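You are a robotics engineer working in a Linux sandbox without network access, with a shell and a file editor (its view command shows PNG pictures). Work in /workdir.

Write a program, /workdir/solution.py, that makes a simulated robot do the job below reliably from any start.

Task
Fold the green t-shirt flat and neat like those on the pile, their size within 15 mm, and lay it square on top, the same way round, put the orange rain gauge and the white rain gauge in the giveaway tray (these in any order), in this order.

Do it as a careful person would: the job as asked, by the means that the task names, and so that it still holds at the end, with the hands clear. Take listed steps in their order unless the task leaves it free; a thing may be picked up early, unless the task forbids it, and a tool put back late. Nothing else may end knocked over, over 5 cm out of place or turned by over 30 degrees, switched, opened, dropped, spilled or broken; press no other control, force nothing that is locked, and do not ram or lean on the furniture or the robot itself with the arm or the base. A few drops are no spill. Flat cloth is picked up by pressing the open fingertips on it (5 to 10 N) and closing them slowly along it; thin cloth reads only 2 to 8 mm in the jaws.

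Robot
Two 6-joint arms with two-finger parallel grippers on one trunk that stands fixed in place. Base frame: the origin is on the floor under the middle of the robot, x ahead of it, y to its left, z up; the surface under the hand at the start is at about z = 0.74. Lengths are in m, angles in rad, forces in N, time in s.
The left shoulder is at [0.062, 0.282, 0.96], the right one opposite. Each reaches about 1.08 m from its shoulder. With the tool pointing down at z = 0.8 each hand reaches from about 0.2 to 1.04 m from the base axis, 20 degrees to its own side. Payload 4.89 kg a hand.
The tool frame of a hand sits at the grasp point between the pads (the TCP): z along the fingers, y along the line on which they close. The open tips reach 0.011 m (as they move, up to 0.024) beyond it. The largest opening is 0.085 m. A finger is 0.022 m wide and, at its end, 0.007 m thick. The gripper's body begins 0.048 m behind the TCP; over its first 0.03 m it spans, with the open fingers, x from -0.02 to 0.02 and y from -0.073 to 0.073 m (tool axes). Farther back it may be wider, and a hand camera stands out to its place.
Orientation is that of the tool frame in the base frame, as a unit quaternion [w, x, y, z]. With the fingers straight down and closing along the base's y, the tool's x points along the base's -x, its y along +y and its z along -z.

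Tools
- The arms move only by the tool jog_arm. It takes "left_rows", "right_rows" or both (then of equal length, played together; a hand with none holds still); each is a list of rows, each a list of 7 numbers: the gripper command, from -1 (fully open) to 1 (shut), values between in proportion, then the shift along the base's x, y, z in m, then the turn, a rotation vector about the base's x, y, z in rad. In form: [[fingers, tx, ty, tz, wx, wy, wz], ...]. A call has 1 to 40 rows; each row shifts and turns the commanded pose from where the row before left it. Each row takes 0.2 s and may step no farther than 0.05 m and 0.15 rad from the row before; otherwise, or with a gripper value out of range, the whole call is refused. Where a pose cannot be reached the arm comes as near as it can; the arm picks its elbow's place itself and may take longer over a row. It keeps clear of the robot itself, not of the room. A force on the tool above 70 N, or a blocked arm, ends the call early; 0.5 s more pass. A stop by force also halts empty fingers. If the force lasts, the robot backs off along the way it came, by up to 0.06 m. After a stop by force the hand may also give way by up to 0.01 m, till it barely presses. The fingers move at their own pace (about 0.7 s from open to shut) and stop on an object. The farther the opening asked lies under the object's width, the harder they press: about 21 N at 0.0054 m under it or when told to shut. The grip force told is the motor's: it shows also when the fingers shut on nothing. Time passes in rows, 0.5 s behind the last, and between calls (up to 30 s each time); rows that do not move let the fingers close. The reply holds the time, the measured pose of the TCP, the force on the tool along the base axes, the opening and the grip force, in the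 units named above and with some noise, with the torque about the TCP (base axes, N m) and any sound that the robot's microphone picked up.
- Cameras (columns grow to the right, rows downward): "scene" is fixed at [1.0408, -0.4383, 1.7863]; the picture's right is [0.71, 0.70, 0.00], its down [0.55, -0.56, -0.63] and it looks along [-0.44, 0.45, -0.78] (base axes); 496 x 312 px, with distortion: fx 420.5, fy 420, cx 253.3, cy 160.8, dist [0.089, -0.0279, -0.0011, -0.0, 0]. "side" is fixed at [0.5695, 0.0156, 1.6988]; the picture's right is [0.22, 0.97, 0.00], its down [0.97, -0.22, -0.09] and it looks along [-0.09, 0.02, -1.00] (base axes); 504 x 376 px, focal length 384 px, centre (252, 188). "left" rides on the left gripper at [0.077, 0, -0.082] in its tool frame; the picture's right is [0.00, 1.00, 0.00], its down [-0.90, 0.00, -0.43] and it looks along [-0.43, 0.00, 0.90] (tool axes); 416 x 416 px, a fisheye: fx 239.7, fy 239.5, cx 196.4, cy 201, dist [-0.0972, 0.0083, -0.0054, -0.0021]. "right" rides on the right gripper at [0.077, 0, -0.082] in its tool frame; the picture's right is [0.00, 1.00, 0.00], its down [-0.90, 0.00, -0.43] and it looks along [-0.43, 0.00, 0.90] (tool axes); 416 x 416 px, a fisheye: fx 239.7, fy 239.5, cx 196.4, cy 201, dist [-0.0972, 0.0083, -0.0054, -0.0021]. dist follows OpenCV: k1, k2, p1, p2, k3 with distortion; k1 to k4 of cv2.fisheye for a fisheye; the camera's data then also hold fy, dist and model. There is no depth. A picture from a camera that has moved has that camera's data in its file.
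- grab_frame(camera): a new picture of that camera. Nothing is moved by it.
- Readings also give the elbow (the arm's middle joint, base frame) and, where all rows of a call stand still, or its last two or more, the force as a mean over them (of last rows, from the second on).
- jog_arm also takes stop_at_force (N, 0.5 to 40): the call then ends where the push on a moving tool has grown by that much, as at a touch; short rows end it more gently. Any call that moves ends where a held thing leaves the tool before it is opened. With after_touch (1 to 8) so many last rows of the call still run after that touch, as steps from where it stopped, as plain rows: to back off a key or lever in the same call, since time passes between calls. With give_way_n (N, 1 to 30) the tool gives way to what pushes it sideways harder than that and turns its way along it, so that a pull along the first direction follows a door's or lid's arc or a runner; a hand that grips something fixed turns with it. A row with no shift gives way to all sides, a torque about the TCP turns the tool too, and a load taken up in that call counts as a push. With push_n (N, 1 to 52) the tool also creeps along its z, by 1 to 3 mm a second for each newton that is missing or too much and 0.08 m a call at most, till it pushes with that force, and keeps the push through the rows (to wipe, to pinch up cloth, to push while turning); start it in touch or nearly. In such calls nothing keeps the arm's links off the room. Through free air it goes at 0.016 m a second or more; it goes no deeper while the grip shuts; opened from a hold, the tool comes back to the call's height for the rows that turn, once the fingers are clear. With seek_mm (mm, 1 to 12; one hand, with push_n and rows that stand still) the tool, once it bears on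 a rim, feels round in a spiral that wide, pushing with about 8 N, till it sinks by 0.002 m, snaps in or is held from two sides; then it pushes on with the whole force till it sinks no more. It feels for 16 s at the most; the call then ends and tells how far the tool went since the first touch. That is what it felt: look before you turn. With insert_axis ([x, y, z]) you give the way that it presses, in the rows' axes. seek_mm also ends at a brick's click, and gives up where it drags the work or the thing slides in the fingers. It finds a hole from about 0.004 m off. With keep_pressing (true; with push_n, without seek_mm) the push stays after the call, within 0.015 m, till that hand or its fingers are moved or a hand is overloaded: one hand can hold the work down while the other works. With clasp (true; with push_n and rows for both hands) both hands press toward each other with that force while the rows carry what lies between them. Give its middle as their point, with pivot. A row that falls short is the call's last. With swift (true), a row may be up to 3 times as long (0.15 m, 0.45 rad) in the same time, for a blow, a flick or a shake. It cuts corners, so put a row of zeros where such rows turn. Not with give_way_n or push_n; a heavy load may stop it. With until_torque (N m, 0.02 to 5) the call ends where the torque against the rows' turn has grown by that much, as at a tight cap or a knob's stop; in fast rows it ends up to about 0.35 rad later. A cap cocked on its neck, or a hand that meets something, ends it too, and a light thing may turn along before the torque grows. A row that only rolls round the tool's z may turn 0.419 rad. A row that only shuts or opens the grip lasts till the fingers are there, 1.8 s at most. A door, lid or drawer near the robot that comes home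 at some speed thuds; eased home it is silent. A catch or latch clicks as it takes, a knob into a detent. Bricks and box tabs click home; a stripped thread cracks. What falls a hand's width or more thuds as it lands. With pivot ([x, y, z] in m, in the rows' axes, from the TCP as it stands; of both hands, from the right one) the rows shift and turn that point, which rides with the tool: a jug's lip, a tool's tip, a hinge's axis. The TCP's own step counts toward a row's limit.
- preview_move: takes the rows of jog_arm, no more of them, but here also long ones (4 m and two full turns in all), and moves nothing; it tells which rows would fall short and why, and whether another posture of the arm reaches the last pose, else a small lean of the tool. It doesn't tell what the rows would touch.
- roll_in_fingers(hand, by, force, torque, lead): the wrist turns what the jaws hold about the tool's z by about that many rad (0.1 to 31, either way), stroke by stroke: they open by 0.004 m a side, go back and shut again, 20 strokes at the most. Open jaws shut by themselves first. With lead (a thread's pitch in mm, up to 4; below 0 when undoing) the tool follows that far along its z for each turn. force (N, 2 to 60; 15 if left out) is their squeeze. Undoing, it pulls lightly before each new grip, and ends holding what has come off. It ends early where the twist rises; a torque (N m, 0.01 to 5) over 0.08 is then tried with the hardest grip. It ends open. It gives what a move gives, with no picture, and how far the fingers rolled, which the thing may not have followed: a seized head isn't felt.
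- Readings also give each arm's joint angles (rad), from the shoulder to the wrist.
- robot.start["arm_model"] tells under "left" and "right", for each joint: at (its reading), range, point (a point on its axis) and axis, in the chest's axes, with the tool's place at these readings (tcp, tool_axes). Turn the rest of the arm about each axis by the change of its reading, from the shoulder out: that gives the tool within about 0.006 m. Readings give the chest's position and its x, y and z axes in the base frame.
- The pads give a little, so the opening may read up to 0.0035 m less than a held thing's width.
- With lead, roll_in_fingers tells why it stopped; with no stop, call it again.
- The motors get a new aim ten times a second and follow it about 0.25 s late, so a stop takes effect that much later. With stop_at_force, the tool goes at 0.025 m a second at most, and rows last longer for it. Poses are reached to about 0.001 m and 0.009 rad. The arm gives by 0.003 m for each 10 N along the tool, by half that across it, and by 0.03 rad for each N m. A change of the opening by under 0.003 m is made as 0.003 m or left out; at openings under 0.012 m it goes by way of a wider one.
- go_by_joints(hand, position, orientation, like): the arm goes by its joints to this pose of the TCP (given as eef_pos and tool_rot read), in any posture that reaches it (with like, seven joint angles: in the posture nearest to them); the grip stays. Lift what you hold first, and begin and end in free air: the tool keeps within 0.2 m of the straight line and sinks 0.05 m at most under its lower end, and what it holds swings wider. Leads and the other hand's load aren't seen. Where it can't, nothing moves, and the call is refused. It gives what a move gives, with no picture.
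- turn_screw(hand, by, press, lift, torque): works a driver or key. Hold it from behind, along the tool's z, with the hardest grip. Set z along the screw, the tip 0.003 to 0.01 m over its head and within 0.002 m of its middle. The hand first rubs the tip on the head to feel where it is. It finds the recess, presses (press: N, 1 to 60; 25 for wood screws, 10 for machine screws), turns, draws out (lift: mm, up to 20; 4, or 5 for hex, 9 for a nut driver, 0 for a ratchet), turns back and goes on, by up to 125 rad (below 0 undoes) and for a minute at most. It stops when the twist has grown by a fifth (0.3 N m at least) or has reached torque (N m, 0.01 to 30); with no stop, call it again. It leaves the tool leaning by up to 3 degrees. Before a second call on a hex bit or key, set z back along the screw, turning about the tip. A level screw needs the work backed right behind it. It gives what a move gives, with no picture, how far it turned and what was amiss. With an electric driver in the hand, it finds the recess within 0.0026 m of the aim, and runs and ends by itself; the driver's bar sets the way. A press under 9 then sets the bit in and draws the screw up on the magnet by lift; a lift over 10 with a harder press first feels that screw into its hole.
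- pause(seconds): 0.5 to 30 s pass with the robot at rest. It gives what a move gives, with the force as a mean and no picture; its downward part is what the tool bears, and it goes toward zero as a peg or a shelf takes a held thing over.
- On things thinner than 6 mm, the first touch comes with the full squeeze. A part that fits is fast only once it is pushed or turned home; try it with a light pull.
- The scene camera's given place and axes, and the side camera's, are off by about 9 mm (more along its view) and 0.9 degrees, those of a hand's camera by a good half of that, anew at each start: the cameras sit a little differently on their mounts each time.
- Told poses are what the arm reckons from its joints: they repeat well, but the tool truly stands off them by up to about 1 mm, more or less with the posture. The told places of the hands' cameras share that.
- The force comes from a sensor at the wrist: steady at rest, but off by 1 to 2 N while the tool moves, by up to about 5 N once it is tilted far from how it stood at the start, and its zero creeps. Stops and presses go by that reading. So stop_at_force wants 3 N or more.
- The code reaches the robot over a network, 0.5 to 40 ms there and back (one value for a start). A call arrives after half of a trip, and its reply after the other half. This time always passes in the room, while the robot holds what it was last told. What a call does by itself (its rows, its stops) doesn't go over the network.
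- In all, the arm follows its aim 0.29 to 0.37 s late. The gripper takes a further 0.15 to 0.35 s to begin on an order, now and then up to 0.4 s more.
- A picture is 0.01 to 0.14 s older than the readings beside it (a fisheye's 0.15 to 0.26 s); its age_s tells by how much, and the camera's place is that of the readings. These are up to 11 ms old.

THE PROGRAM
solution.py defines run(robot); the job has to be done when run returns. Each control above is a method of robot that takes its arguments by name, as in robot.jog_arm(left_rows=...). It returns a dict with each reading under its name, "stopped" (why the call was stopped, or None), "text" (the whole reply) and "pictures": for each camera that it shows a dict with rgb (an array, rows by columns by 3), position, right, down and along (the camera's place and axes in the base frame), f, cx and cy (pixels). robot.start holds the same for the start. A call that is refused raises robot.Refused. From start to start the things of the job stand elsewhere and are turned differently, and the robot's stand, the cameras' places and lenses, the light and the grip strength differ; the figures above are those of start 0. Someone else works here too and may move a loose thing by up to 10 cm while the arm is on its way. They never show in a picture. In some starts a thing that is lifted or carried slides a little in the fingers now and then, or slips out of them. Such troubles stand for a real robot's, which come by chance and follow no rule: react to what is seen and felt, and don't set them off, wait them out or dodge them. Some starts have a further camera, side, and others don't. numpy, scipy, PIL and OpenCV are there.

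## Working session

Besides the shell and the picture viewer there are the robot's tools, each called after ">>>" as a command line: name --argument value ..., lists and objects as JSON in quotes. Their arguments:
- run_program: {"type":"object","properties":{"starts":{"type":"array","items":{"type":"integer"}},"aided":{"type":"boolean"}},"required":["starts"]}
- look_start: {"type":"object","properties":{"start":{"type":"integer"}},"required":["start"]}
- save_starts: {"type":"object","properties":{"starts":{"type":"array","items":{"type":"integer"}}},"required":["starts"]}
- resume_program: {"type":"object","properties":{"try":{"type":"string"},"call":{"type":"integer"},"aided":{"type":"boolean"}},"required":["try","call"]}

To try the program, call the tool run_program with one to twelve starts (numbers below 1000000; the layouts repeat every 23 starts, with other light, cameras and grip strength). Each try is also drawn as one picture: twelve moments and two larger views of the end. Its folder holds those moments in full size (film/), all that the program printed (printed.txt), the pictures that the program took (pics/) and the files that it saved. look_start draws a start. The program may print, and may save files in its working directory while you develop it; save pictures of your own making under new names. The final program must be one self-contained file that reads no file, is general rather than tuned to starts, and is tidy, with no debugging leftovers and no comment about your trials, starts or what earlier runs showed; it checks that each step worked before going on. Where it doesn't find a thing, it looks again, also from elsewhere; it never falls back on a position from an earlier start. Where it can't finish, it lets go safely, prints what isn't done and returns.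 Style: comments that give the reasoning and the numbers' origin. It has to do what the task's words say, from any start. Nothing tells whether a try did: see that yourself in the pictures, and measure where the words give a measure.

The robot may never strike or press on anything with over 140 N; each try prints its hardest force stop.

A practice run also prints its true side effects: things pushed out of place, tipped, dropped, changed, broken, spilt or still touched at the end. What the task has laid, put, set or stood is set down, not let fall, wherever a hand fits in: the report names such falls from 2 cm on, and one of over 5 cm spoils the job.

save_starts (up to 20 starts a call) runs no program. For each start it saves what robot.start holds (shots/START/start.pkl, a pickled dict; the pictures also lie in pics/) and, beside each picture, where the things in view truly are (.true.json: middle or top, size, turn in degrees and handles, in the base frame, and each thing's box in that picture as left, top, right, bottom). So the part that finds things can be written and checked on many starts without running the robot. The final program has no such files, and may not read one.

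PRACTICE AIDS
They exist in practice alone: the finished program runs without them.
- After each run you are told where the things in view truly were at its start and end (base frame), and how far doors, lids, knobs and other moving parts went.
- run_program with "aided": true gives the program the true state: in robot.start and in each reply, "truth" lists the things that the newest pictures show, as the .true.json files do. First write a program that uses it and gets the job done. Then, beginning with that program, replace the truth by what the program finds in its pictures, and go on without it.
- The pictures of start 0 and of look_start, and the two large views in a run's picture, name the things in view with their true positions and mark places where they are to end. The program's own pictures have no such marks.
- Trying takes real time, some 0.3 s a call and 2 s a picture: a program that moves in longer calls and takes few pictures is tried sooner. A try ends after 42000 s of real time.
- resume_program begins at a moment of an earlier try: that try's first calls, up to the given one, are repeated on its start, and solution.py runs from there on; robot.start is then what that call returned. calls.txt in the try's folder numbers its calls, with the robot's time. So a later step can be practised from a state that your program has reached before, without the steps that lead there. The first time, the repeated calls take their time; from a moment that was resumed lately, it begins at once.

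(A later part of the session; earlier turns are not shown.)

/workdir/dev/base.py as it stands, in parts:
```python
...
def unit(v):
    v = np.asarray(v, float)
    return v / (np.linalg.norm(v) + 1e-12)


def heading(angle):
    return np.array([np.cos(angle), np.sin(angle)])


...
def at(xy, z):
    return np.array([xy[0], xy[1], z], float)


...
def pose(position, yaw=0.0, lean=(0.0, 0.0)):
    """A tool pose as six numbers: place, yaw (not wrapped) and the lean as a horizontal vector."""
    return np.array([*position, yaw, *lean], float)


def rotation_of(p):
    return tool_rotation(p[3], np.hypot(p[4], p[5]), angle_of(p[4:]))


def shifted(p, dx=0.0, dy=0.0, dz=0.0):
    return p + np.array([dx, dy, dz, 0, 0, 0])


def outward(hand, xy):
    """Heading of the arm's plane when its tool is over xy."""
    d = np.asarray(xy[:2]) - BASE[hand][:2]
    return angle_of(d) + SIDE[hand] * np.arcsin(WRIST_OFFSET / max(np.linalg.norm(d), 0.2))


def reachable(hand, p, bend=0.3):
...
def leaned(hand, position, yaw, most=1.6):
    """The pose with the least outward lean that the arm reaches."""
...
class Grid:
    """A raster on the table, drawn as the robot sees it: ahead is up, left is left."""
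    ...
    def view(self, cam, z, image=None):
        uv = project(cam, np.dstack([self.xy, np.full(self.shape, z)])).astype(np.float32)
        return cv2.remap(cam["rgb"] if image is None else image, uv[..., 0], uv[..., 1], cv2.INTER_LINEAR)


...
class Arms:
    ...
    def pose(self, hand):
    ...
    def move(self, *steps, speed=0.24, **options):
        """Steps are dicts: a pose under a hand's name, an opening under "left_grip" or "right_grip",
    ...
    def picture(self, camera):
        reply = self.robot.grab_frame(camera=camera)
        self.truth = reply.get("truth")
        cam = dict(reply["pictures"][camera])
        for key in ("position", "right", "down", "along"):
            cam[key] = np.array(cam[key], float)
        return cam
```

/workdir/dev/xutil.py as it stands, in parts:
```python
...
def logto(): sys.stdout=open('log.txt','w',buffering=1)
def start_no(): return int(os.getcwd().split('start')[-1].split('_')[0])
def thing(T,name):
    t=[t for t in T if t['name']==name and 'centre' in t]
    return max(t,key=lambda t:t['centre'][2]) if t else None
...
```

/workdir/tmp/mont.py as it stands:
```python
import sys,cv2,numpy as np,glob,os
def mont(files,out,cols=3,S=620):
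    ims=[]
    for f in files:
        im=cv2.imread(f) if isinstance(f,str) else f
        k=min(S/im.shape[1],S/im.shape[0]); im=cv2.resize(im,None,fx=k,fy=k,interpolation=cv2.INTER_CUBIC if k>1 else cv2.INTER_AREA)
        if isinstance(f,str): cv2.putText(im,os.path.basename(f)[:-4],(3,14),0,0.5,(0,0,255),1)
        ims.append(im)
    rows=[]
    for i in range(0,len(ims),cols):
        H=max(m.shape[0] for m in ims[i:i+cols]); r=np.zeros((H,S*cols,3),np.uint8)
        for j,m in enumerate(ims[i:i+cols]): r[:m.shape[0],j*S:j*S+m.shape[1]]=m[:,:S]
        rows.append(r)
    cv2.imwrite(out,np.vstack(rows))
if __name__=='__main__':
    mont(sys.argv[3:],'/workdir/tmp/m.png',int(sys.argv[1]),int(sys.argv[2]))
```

View /workdir/tmp/m.png

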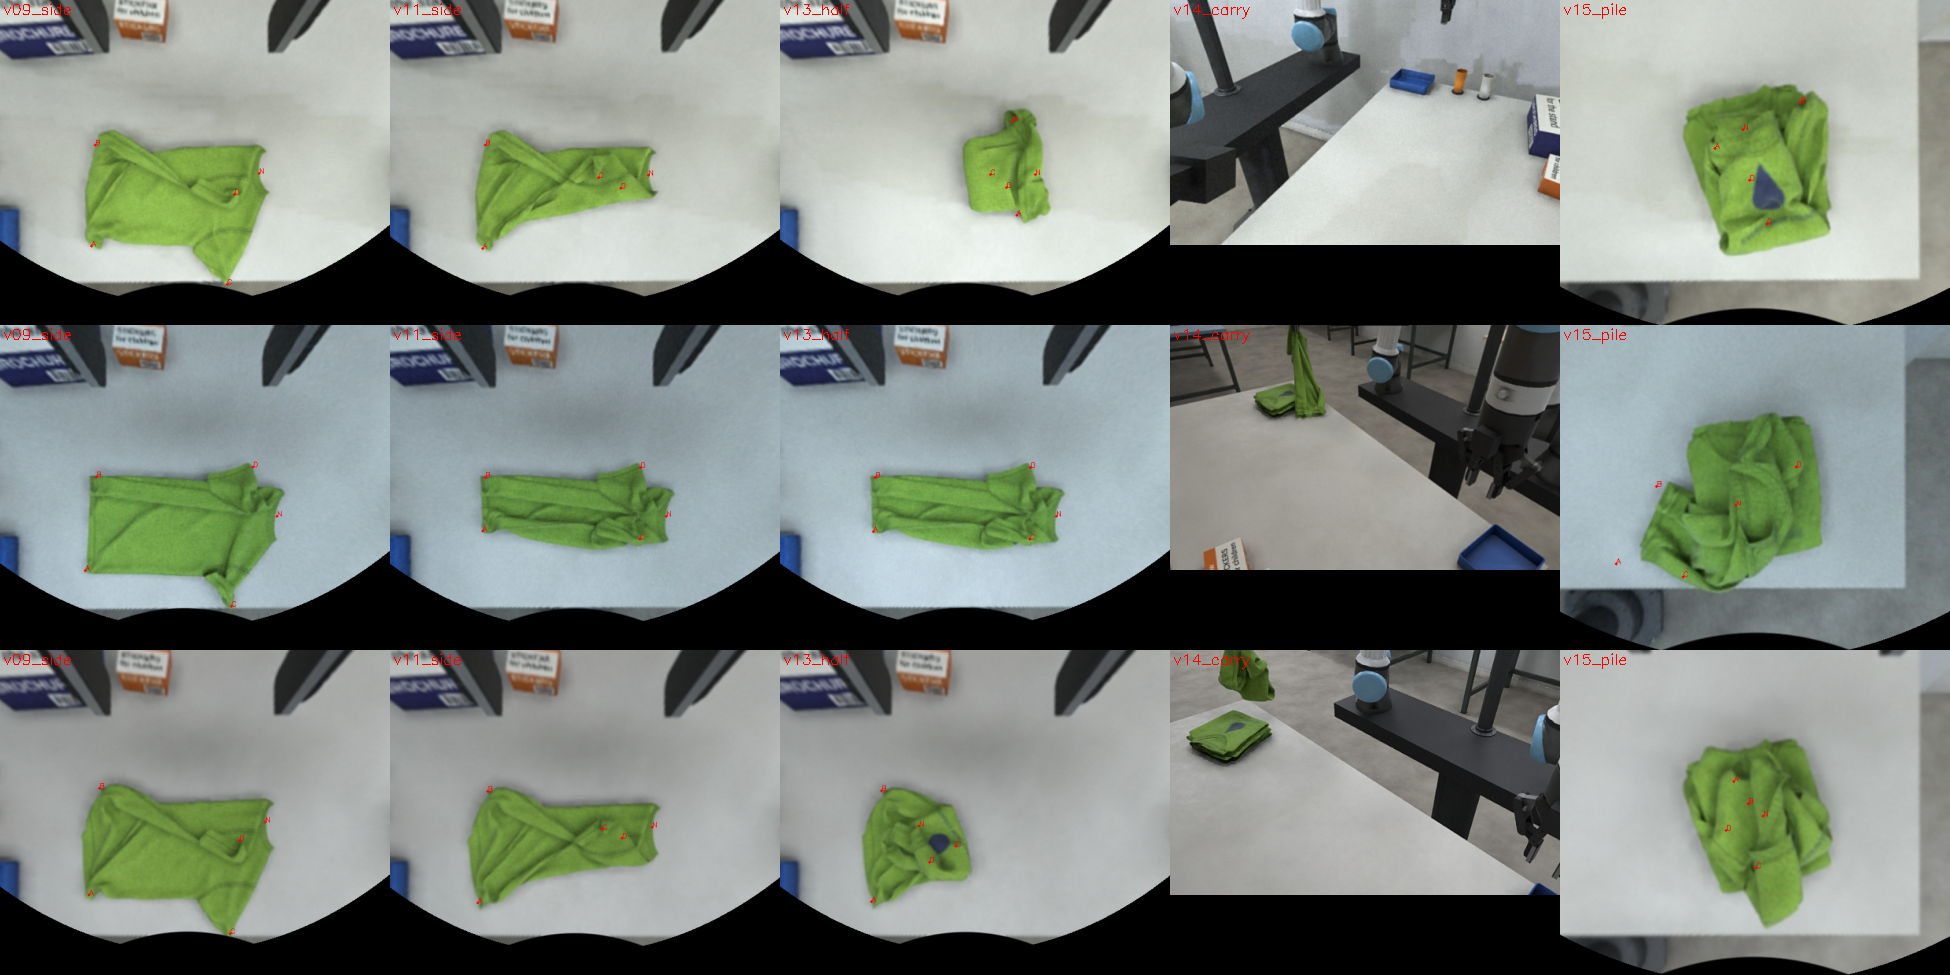

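```bash
cd /workdir; sed -n 18,200p runs/012_start44/log.txt | grep -v SHIRT | cut -c1-260; python -c "
import cv2,numpy as np
R='/workdir/runs/012_start'
f=[R+'44/v07_flat.png',R+'44/v09_side.png',R+'44/v11_side.png',R+'9/v05_flat.png',R+'55/v05_flat.png',R+'9/v07_flat.png']
I=[cv2.resize(cv2.imread(x)[90:470,110:490],None,fx=1.7,fy=1.7,interpolation=cv2.INTER_CUBIC) for x in f]
cv2.imwrite('/workdir/tmp/m.png',np.vstack([np.hstack(I[:3]),np.hstack(I[3:])]))"
```

```text
  jog t=58.1 (7.3, real 135) l [ 0.583  0.043  0.767 -1.657  0.013 -0.002] F[ 1.7 -0.5  8.9] w0.0067 
  jog t=64.0 (5.9, real 108) l [ 0.448  0.149  0.786  0.002  0.    -0.01 ] F[ 0.5  0.7 -0.1] w0.0065 r [ 0.45  -0.253  0.789  0.002  0.006  0.   ] F[ 0.5 -0.6 -0.1] w0.0031 
  jog t=66.7 (2.7, real 52) r [ 0.45  -0.252  0.869  0.002  0.006  0.002] F[-0.3 -0.8  0.2] w0.0401 
  jog t=68.3 (1.6, real 29) r [ 0.59  -0.12   1.2    0.    -0.002 -0.002] F[ 0.1 -0.4  0.2] w0.0852 
  jog t=75.8 (7.5, real 155) r [ 0.706  0.103  0.766  0.491 -0.003  0.003] F[-0.2  0.6  7.8] w0.0041 
  jog t=79.8 (4.0, real 78) l [ 0.288  0.087  1.281 -0.008  0.002 -0.02 ] F[  2.9 -14.9  -0.9] w0.0077 r [ 0.376 -0.227  1.276 -0.012 -0.004  0.012] F[-2.7 14.8  0.3] w0.0041 
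  jog t=83.8 (4.0, real 79) l [ 0.771  0.222  0.776  0.004 -0.006 -0.002] F[  2.5 -15.8   0.5] w0.0077 r [ 0.86  -0.092  0.778  0.    -0.002  0.002] F[-2.5 16.   0.5] w0.0041 
  jog t=86.3 (2.5, real 38) l [ 0.77   0.229  0.854  0.006 -0.002  0.018] F[ 0.   0.2 -0.3] w0.0401 r [ 0.862 -0.098  0.856  0.008  0.004 -0.014] F[ 0.  -0.9  0.8] w0.0396 
  jog t=88.8 (2.5, real 2) l [ 0.57   0.42   1.05   0.004 -0.004  0.004] F[ 0.2  0.1 -0.2] w0.0401 r [ 0.661 -0.001  1.15  -0.    -0.004  0.002] F[-0.8 -1.3  0.1] w0.0852 
  jog t=93.9 (5.1, real 71) l [ 0.678  0.02   0.77  -0.002  0.008 -0.002] F[ 0.2  4.4 15.9] w0.0019 r [0.427 0.027 0.766 0.313 0.011 0.01 ] F[0.  0.3 9.7] w0.0043 
  jog t=98.4 (4.5, real 80) l [ 0.95   0.09   1.273 -0.002  0.815 -0.18 ] F[ 1.5  0.1 -0.5] w0.0019 r [ 0.861 -0.232  1.275 -0.01   0.391  0.02 ] F[ 0.2 -0.3  0.1] w0.0041 
  jog t=103.3 (4.9, real 100) l [ 0.47   0.225  0.775 -0.004 -0.002 -0.002] F[0.4 0.1 0.4] w0.0019 r [ 0.379 -0.093  0.776  0.002  0.    -0.002] F[ 0.4 -0.6  0.9] w0.0041 
  jog t=105.1 (1.8, real 24) l [ 0.47   0.225  0.855 -0.004 -0.    -0.004] F[0. 0. 0.] w0.0401 r [ 0.379 -0.093  0.856  0.002  0.     0.   ] F[ 1.  -1.   0.3] w0.0401 
  jog t=107.8 (2.7, real 2) l [ 0.569  0.419  1.05   0.004 -0.002  0.006] F[0.2 0.2 0.2] w0.0401 r [ 0.659 -0.     1.15   0.002  0.004  0.   ] F[ 1. -1.  1.] w0.0852 
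  jog t=111.1 (3.3, real 32) l [ 0.771  0.196  0.766 -0.078  0.004 -0.008] F[-0.1 -0.5  8.2] w0.0031 r [ 0.762 -0.152  0.766 -0.078 -0.002  0.002] F[0.  0.7 7.5] w0.0031 
flap {'left': np.float64(0.05388124904401047), 'right': np.float64(0.07299999999922381)}
  jog t=114.5 (3.4, real 86) l [ 0.664  0.207  0.774 -0.078 -0.    -0.008] F[-0.3 -2.1  0.5] w0.0031 r [ 0.616 -0.14   0.775 -0.08  -0.006  0.   ] F[0.9 0.9 1.3] w0.0031 
  jog t=117.2 (2.7, real 35) l [ 0.664  0.207  0.854 -0.078 -0.    -0.006] F[ 0.1  0.3 -0.3] w0.0305 r [ 0.616 -0.141  0.855 -0.08  -0.006  0.   ] F[0.4 0.1 0.8] w0.0300 
  jog t=118.8 (1.6, real 1) l [ 0.57   0.42   1.05  -0.004  0.004 -0.002] F[ 0.9 -0.5 -0.5] w0.0305 r [ 0.66   0.     1.1   -0.004 -0.    -0.002] F[ 0.6 -0.4  0.4] w0.0847 
  jog t=122.1 (3.3, real 40) l [ 0.462  0.22   0.766 -0.078  0.002 -0.   ] F[ 1.  -1.5  7.5] w0.0036 r [ 0.413 -0.123  0.768 -0.078  0.006  0.012] F[ 1.3  2.2 17.2] w0.0024 
flap {'left': np.float64(0.051052960774729025), 'right': np.float64(0.07299999999922398)}
  jog t=124.8 (2.7, real 51) l [ 0.563  0.212  0.775 -0.078 -0.002  0.004] F[-0.1 -0.6  0.8] w0.0036 r [ 0.558 -0.136  0.775 -0.078  0.004  0.002] F[0.2 0.5 1.8] w0.0024 
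  jog t=126.6 (1.8, real 30) l [ 0.564  0.212  0.855 -0.078 -0.002  0.004] F[ 0.3  1.  -0.5] w0.0305 r [ 0.558 -0.136  0.854 -0.078  0.004  0.002] F[ 0.9 -0.6  0.3] w0.0305 
  jog t=128.6 (2.0, real 4) l [0.57  0.42  1.05  0.004 0.    0.   ] F[-0.6  0.  -0.1] w0.0305 r [ 0.66  -0.     1.1   -0.002 -0.002 -0.002] F[-0.4 -0.7  0.9] w0.0852 
  jog t=131.7 (3.1, real 8) l [ 0.7    0.202  0.765 -0.088 -0.002 -0.004] F[-0.1  0.2  0.1] w0.0000 r [ 0.523  0.217  0.766 -0.081  0.329 -0.027] F[-1.1 -2.7  7.9] w0.0000 
  jog t=135.5 (3.8, real 11) l [ 0.666 -0.206  0.791 -0.085  0.05  -0.243] F[-0.3  0.   0.2] w0.0000 r [ 0.49  -0.19   0.788 -0.077  0.327 -0.025] F[0.2 0.2 0.4] w0.0000 
  jog t=137.4 (1.9, real 1) l [ 0.666 -0.206  0.87  -0.085  0.048 -0.243] F[ 0.   0.5 -0.6] w0.0348 r [ 0.491 -0.191  0.868 -0.077  0.327 -0.025] F[ 0.  -0.4  0.4] w0.0348 
  jog t=140.4 (3.0, real 2) l [ 0.571  0.42   1.052 -0.006  0.     0.   ] F[-0.2  0.3 -0.6] w0.0348 r [ 0.66   0.     1.101 -0.004  0.004 -0.   ] F[ 0.1 -0.3  0.1] w0.0852 
turn -1.3501464203042945 yaw -0.0810235663310559
  jog t=144.9 (4.5, real 30) r [ 0.588 -0.182  0.769 -0.076 -0.    -0.002] F[-0.3  0.6  5.3] w0.0029 
  jog t=151.5 (6.6, real 98) r [ 0.412 -0.692  1.09  -1.434 -0.003  0.003] F[ 0.5 -0.8  0.3] w0.0029 
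  jog t=155.8 (4.3, real 81) r [ 0.628 -0.66   0.843 -1.434  0.003 -0.003] F[-0.3 -0.3  1.5] w0.0029 
  jog t=157.8 (2.0, real 55) r [ 0.628 -0.66   0.923 -1.431  0.003 -0.003] F[ 0.6 -0.7  0.2] w0.0605 
  jog t=160.1 (2.3, real 22) r [ 0.591 -0.672  1.119  0.002 -0.004  0.002] F[ 0.4 -0.6  0.9] w0.0852 
```

View /workdir/tmp/m.png

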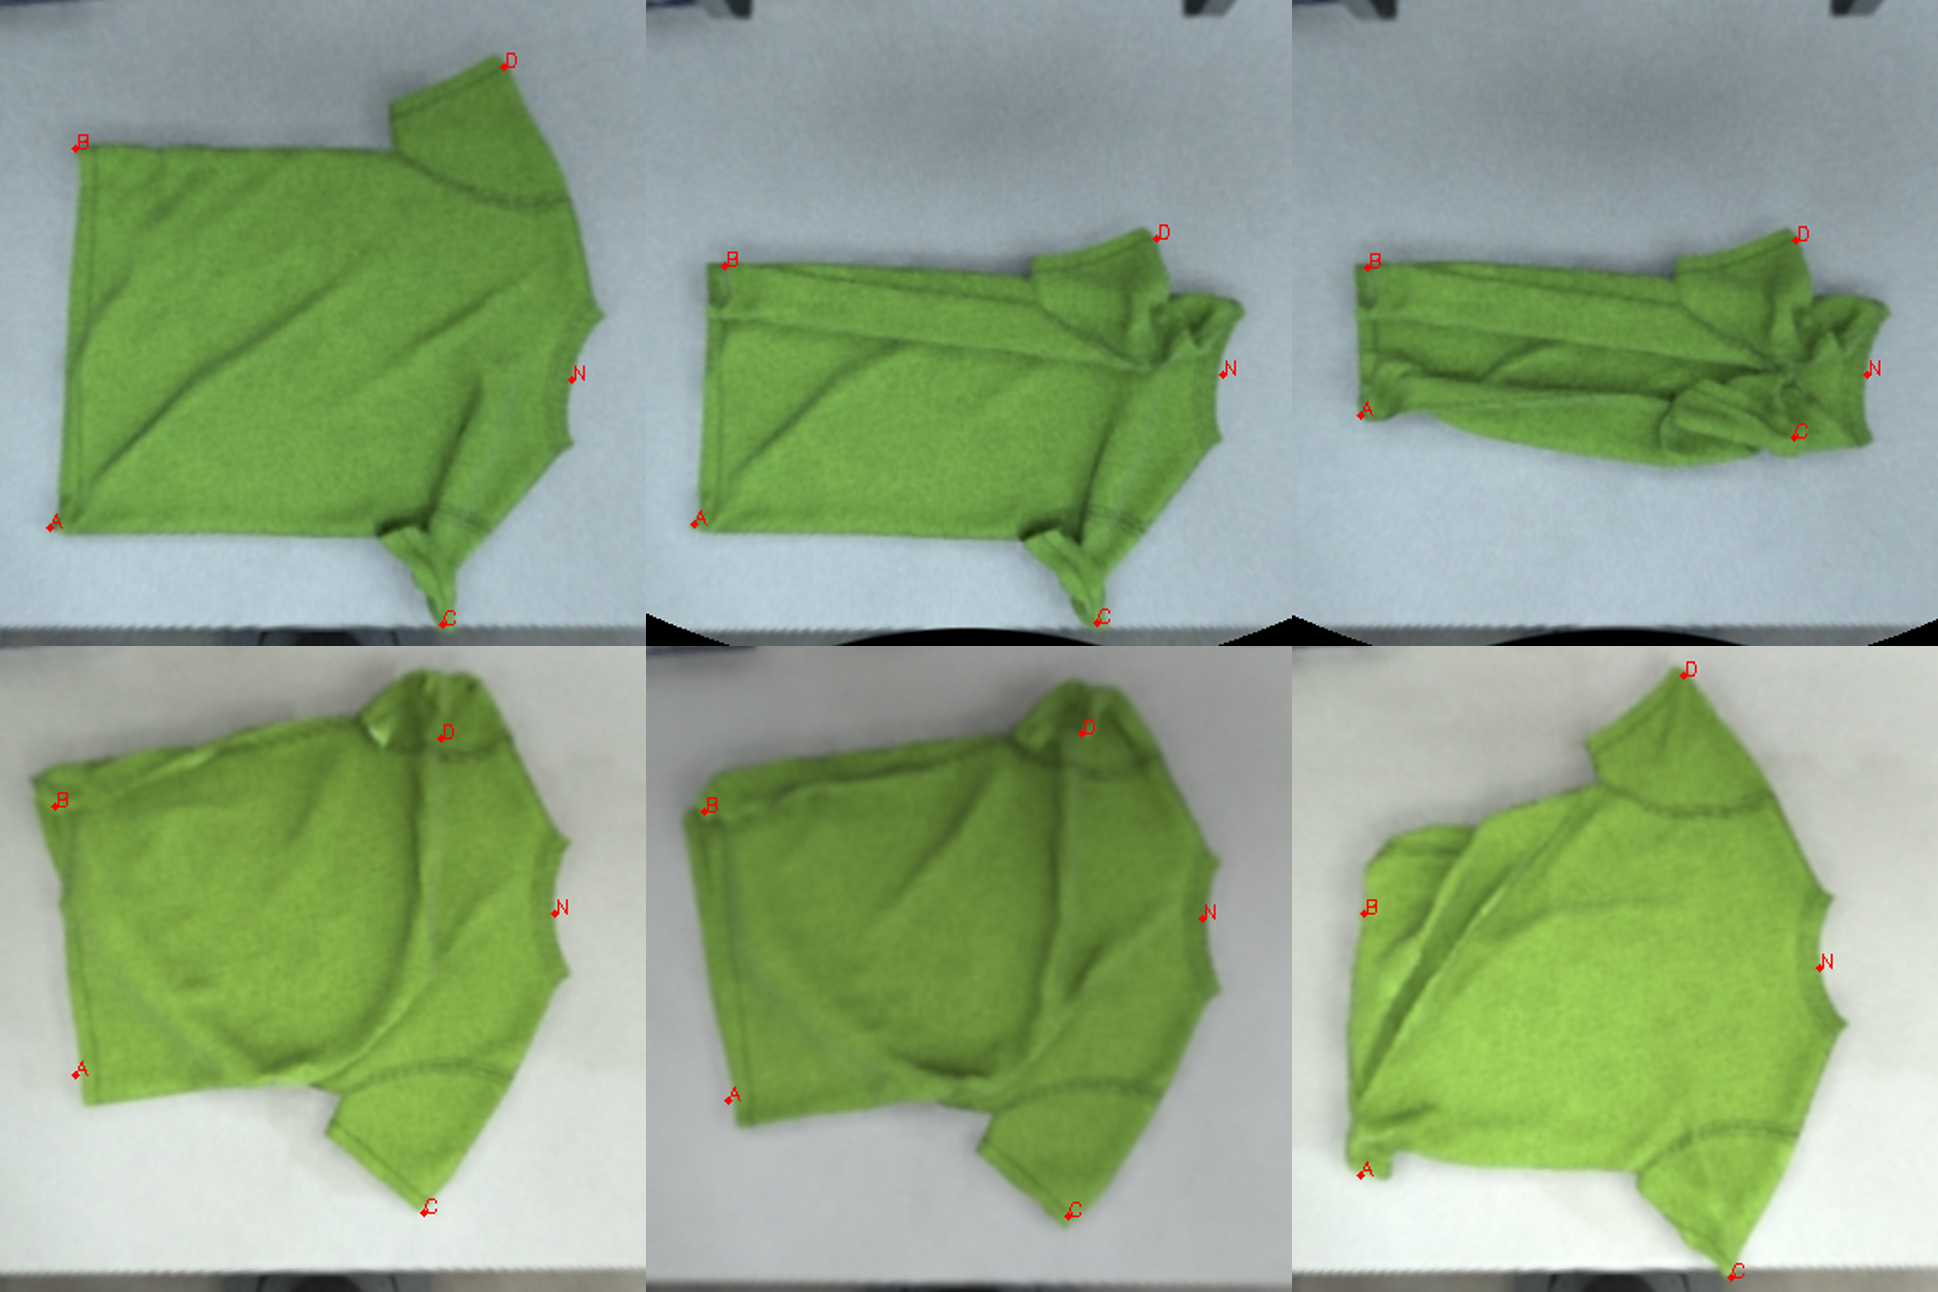

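```bash
cd /workdir
cp solution.py dev/exp4.py
python - <<'EOF'
import pickle,sys,glob
sys.path.insert(0,'dev')
from xutil import *
o=pickle.load(open('runs/005_start0/out.pkl','rb')); print(type(o),len(o)); 
x=o[0] if isinstance(o,list) else o
print(type(x), x.keys() if isinstance(x,dict) else [type(i) for i in x])
for e in o: print([ (np.round(i['position'],2) if isinstance(i,dict) and 'position' in i else (i if isinstance(i,str) else type(i).__name__)) for i in (e.values() if isinstance(e,dict) else e)])
print(thing(pickle.load(open('dev/layouts.pkl','rb'))[0],'folded green t-shirt'))
print(thing(pickle.load(open('dev/layouts.pkl','rb'))[0],'giveaway tray'))
print(thing(pickle.load(open('dev/layouts.pkl','rb'))[0],'white rain gauge'))
EOF
```

```text
<class 'list'> 4
<class 'dict'> dict_keys(['stopped', 'text', 'clock', 'left_eef_pos', 'left_tool_rot', 'left_wrist_force', 'left_torque', 'left_grip_width', 'left_grip_force', 'left_joint angles', 'left_elbow', 'right_eef_pos', 'right_tool_rot', 'right_wrist_force', 'right_torque', 'right_grip_width', 'right_grip_force', 'right_joint angles', 'right_elbow', 'chest position', 'chest axes', 'truth', 'pictures', 'arm_model'])
['NoneType', 'clock: 0.0\nleft_eef_pos: [0.63, 0.2954, 1.0535]\nleft_tool_rot: [0.0, 0.0, 1.0, 0.0]\nleft_wrist_force: [0.0, 0.0, 0.0]\nleft_torque: [0.0, 0.0, 0.0]\nleft_grip_width: 0.0853\nleft_grip_force: 0.0\nleft_joint angles: [-0.017, 0.199, 0.0, 1.578, 1.777, 1.571, -0.017]\nleft_elbow: [0.144, 0.4142, 1.3769]\nright_eef_pos: [0.5774, -0.1915, 1.0066]\nright_tool_rot: [0.0, 0.0, 1.0, 0.0]\nright_wrist_force: [0.0, 0.0, 0.0]\nright_torque: [0.0, 0.0, 0.0]\nright_grip_width: 0.0853\nright_grip_force: 0.1\nright_joint angles: [0.176, 0.188, 0.0, 1.717, 1.906, 1.571, 0.176]\nright_elbow: [0.137, -0.3991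, 1.3782]\nchest position: [0.0001, -0.0, 0.96]\nchest axes: [[1.0, -0.0002, 0.0], [0.0002, 1.0, 0.0], [0.0, 0.0, 1.0]]', 'float', 'list', 'list', 'list', 'list', 'float', 'float', 'list', 'list', 'list', 'list', 'list', 'list', 'float', 'float', 'list', 'list', 'list', 'list', 'list', 'dict', 'dict']
['NoneType', 'taken', '', 'list', 'dict']
['NoneType', 'taken', '', 'list', 'dict']
['NoneType', 'taken', '', 'list', 'dict']
{'name': 'folded green t-shirt', 'centre': [0.652, -0.527, 0.792], 'size': [0.215, 0.244, 0.021], 'yaw': -67.0, 'tilt': 0, 'foot_top_z': [0.781, 0.802]}
{'name': 'giveaway tray', 'centre': [0.5, 0.247, 0.76], 'size': [0.16, 0.13, 0.04], 'yaw': -96.0, 'tilt': 0, 'foot_top_z': [0.74, 0.78]}
{'name': 'white rain gauge', 'centre': [0.75, 0.267, 0.788], 'size': [0.048, 0.048, 0.095], 'yaw': 128.0, 'tilt': 0, 'foot_top_z': [0.74, 0.835]}
```

```bash
cd /workdir; cat > tmp/p.py <<'EOF'
import pickle,sys,glob
sys.path[:0]=['dev','tmp']
from xutil import *
from mont import mont
L=pickle.load(open('dev/layouts.pkl','rb')); I=[]
def camof(r):
    c=dict(list(r['pictures'].values())[0])
    for k in("position", "right", "down", "along"): c[k]=np.array(c[k])
    return c
for k in (0,1,3,4,6,8,9,11,13,14,16,21):
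    o=pickle.load(open(glob.glob(f'runs/00[56]_start{k}/out.pkl')[0],'rb'))
    p=thing(L[k],'folded green t-shirt')['centre']
    cams=[camof(r) for r in o[1:]]; cam=min(cams,key=lambda c:np.linalg.norm(c['position'][:2]-p[:2]))
    G=Grid(p[0]-0.2,p[0]+0.2,p[1]-0.2,p[1]+0.2,0.001); I.append(G.view(cam,0.802)[...,::-1].copy())
    if k==0: print(cam['position'])
mont(I,'tmp/m.png',4,480)
EOF
python tmp/p.py
```

```text
[ 0.603 -0.601  1.202]
```

View /workdir/tmp/m.png

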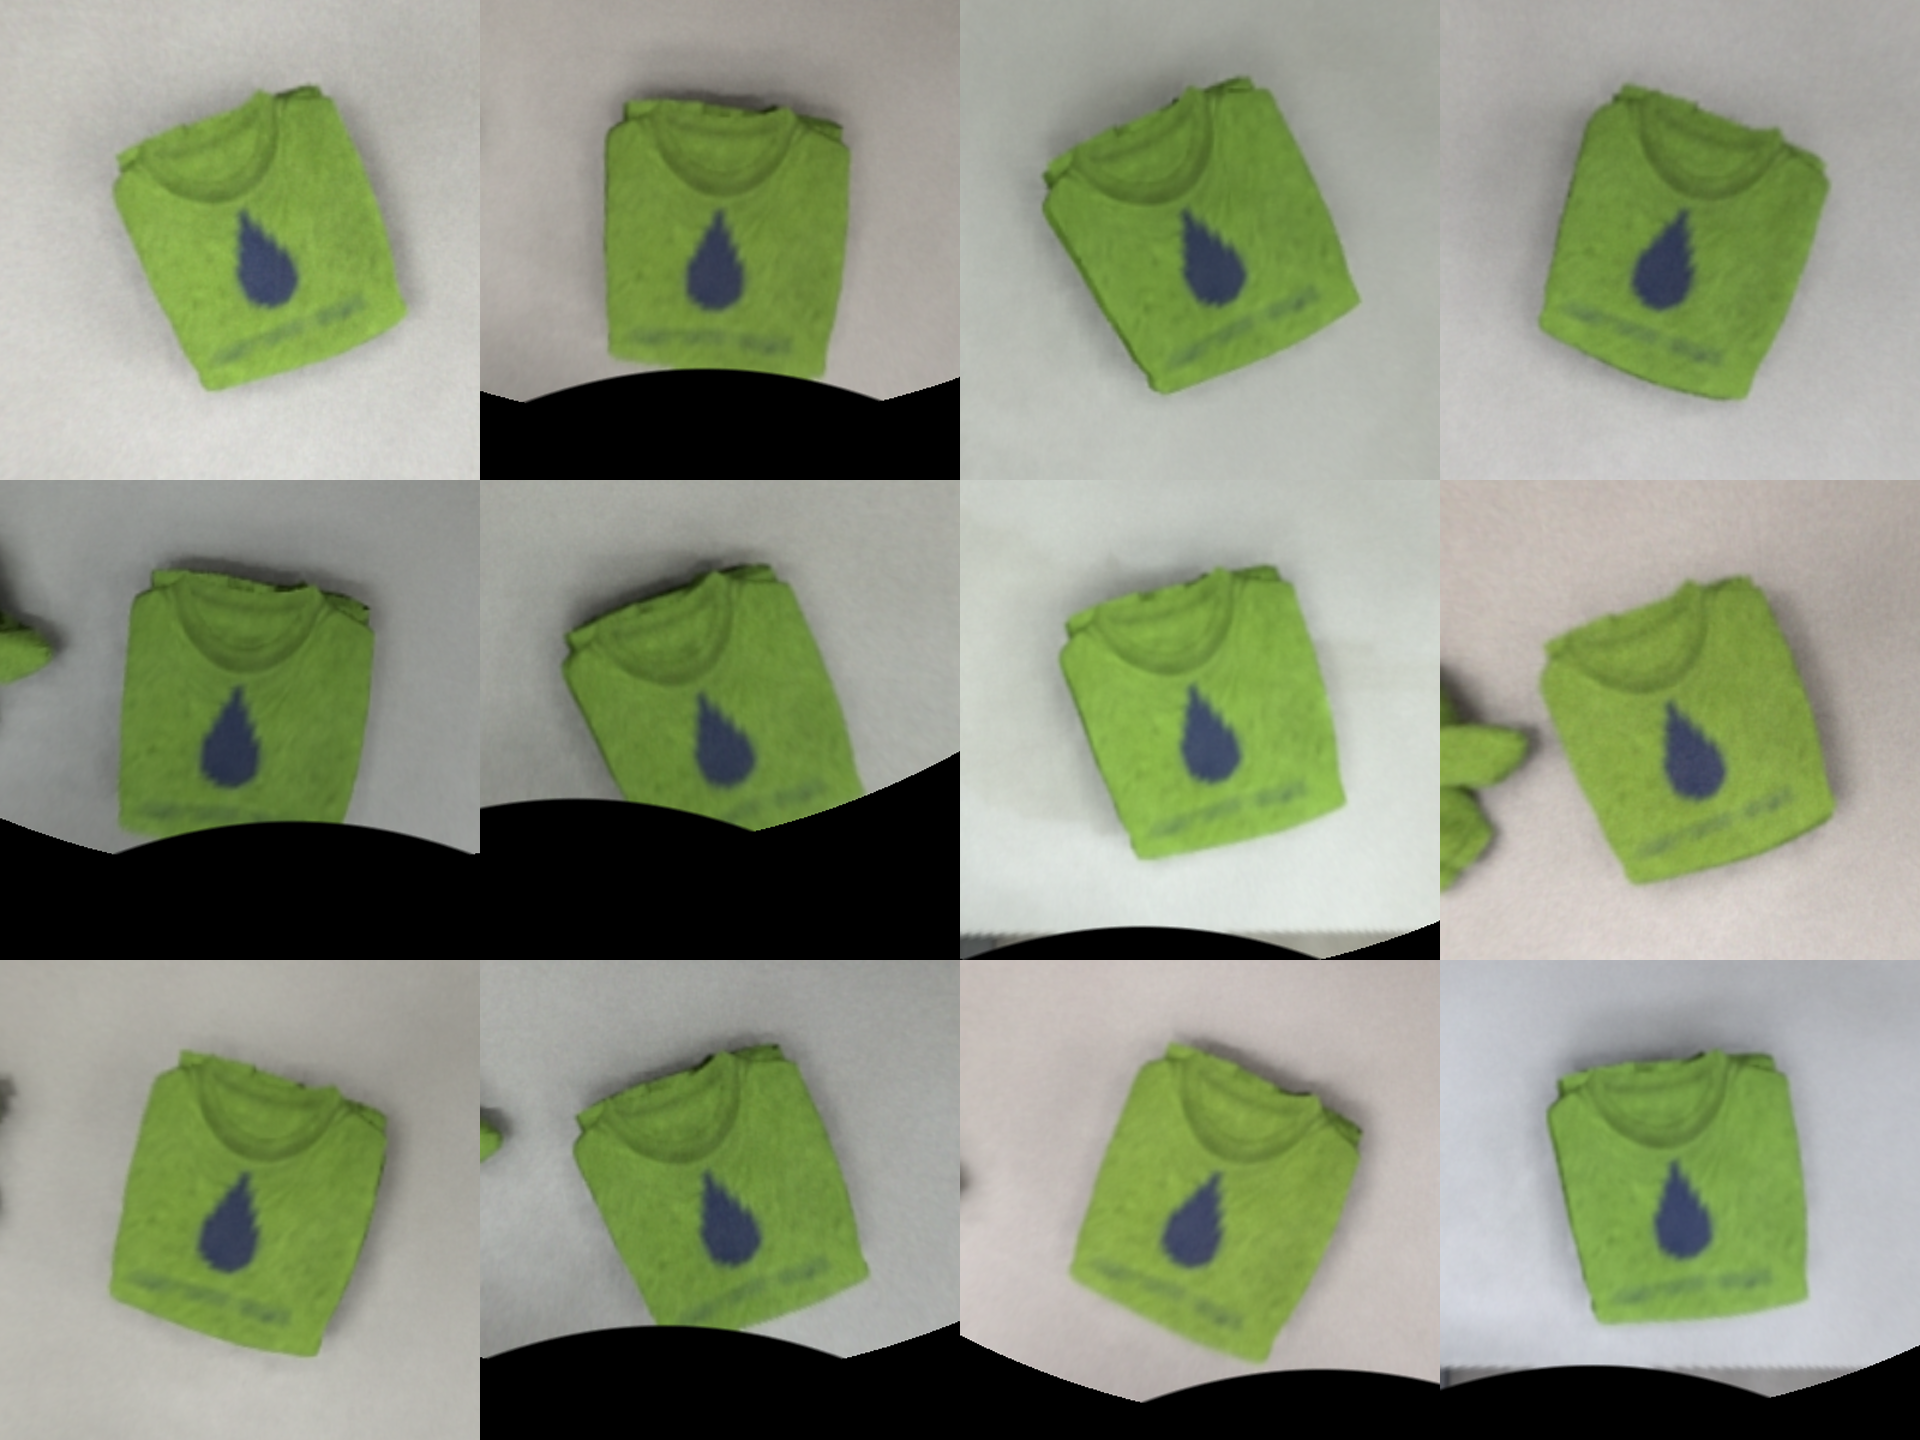

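```bash
cd /workdir; cat runs/005_start0/solution.py | head -30; cat > tmp/p.py <<'EOF'
import pickle,sys,glob
sys.path[:0]=['dev','tmp']
from xutil import *
from mont import mont
L=pickle.load(open('dev/layouts.pkl','rb')); I=[]
def camof(r):
    c=dict(list(r['pictures'].values())[0])
    for k in("position", "right", "down", "along"): c[k]=np.array(c[k])
    return c
for k in (0,2,5,7,8,10,12,14,17,19,20,22):
    o=pickle.load(open(glob.glob(f'runs/00[56]_start{k}/out.pkl')[0],'rb'))
    cams=[camof(r) for r in o[1:]]; cam=max(cams,key=lambda c:c['position'][1])
    I.append(cam['rgb'][...,::-1].copy())
mont(I,'tmp/m.png',4,480)
EOF
python tmp/p.py
```

```text
import time, numpy as np, cv2, os, pickle
from scipy.spatial.transform import Rotation as Rot
np.set_printoptions(precision=4,suppress=True,linewidth=200)
def quat(q): return Rot.from_quat([q[1],q[2],q[3],q[0]])
def down(yaw): return Rot.from_euler('z',yaw)*quat([0,0,1,0])
class Bot:
    def __init__(s,robot):
        s.r=robot; s.last=robot.start; s.g={'left':-1,'right':-1}; s.t0=time.time()
    def pos(s,h): return np.array(s.last[h+'_eef_pos'])
    def rot(s,h): return quat(s.last[h+'_tool_rot'])
    def jog(s,**k):
        t=time.time(); c=s.last['clock']; s.last=s.r.jog_arm(**k)
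        return s.last
    def move(s,h,p,R=None,step=0.04,**k):
        d=np.array(p)-s.pos(h); w=np.zeros(3) if R is None else (R*s.rot(h).inv()).as_rotvec()
        n=int(max(1,np.ceil(np.linalg.norm(d)/step),np.ceil(np.linalg.norm(w)/0.14)))
        return s.jog(**{h+'_rows':[[s.g[h],*(d/n),*(w/n)]]*n},**k)
def run(robot):
    b=Bot(robot); out=[robot.start]
    b.move('right',[0.68,-0.6,1.12],down(0)); out.append(robot.grab_frame(camera='right'))
    b.move('right',[0.68,-0.25,1.25],down(0)); out.append(robot.grab_frame(camera='right'))
    b.move('left',[0.68,0.2,1.25],down(0)); out.append(robot.grab_frame(camera='left'))
    pickle.dump(out,open('out.pkl','wb'))
    print(b.t0,time.time())
```

View /workdir/tmp/m.png

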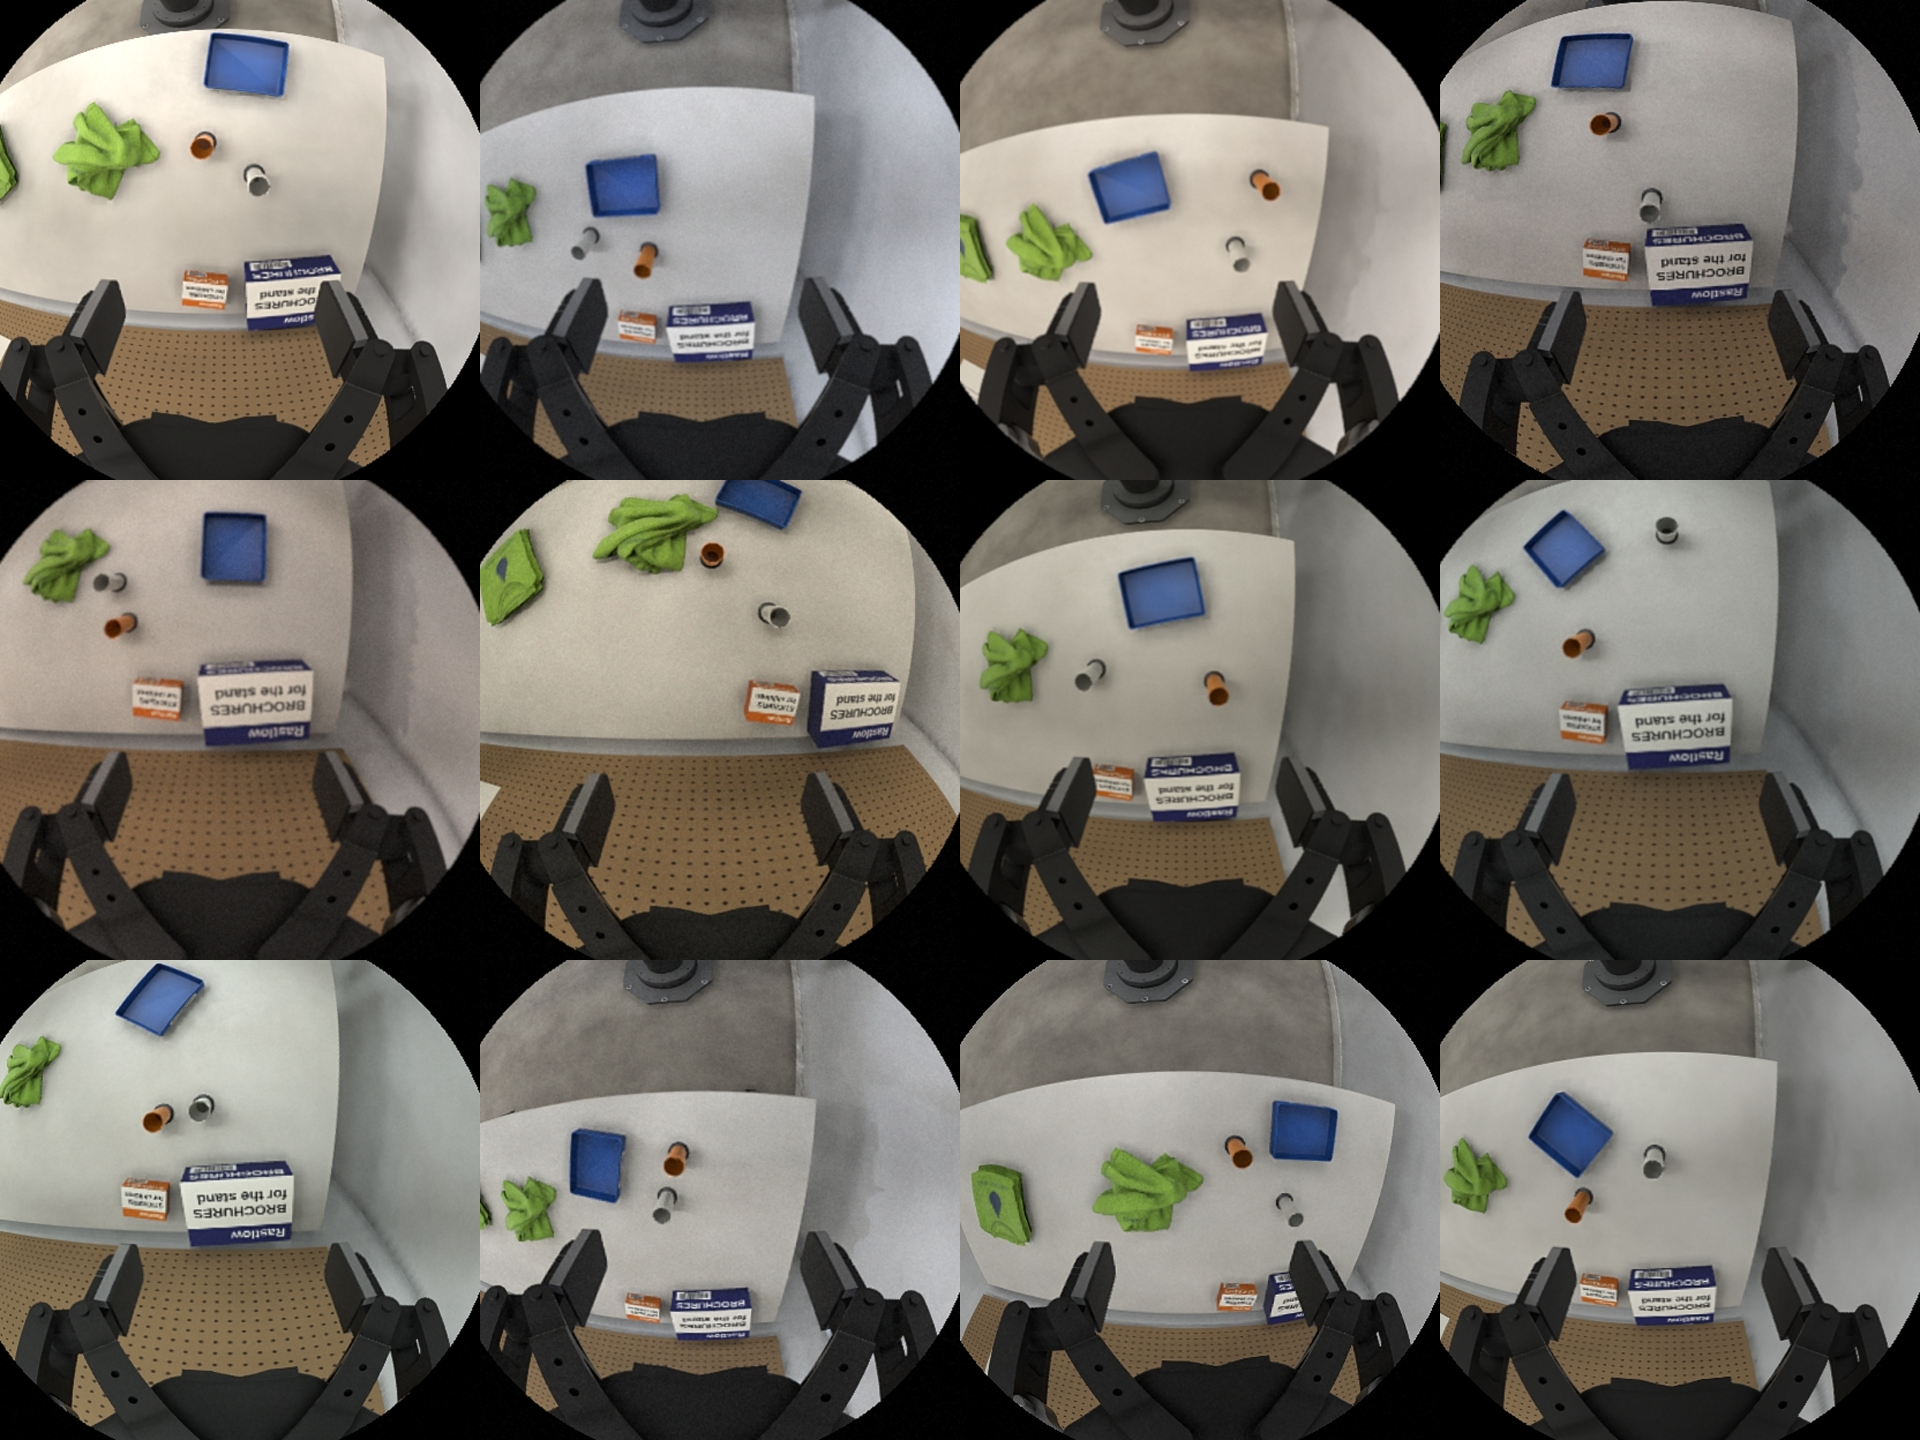

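```bash
cd /workdir; cat > solution.py <<'EOF'
import sys; sys.path.insert(0,'/workdir/dev')
from xutil import *
def run(robot):
    logto(); a=Arms(robot); S=start_no(); D={}
    T=pickle.load(open('/workdir/dev/layouts.pkl','rb'))[S%23]
    def shot(h,tag): D[tag]=(a.picture(h),a.truth,a.pose(h))
    still={'time':0.4}
    a.move({'left':pose([0.48,0.25,1.25]),'right':pose([0.48,-0.45,1.25])},still); shot('left','l0'); shot('right','r0')
    a.move({'left':pose([0.8,0.25,1.2]),'right':pose([0.8,-0.45,1.2])},still); shot('left','l1'); shot('right','r1')
    P=at(thing(T,'folded green t-shirt')['centre'],0.8)
    out=outward('right',P); k=0
    # yaw, outward lean, sideways lean, distance, bearing in the picture (right, down)
    for yaw,lo,ls,dist,bx,by in [(0,0.35,0,0.25,0,-0.3),(0,0.35,0,0.4,0.6,-0.2),(0,0.35,0,0.4,-0.6,-0.2),(0,0.7,0,0.35,0,-0.75),(1.7,0.3,0,0.25,0,-0.4),(1.7,0.7,0,0.45,0,0),(-1.7,0.7,0,0.45,0,0),(-1.7,0.3,0,0.25,0,-0.4),(0,0.3,0.5,0.25,0,-0.2),(0,0.3,-0.5,0.25,0,-0.2)]:
        p=pose([0,0,0],out+yaw,lo*heading(out)+ls*heading(out+np.pi/2)); R=rotation_of(p)
        ray=unit(np.array([-0.43,0,0.9])+bx*np.array([0,1,0])+by*np.array([-0.9,0,-0.43]))
        p[:3]=P-R.apply(np.array([0.077,0,-0.082])+dist*ray)
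        ok=reachable('right',p) and p[2]>0.89; print(k,p,ok)
        if ok: a.move({'right':p},still,speed=0.5,swift=True); shot('right','cal%d'%k)
        k+=1
    a.move({'right':pose([0.6,-0.5,1.15])},speed=0.5,swift=True)
    for n in ('orange rain gauge','white rain gauge','giveaway tray'):
        c=np.array(thing(T,n)['centre'])
        for tag,d,z in (('hi',0.03,1.02),('lo',0,0.89)):
            a.move({'left':leaned('left',at(c[:2]+[d,0],z),0)},still,speed=0.4,swift=True); shot('left',n.split()[0]+tag)
        a.move({'left':shifted(a.pose('left'),dz=0.08)})
    pickle.dump(D,open('out.pkl','wb'))
EOF
```

```text
(no output)
```

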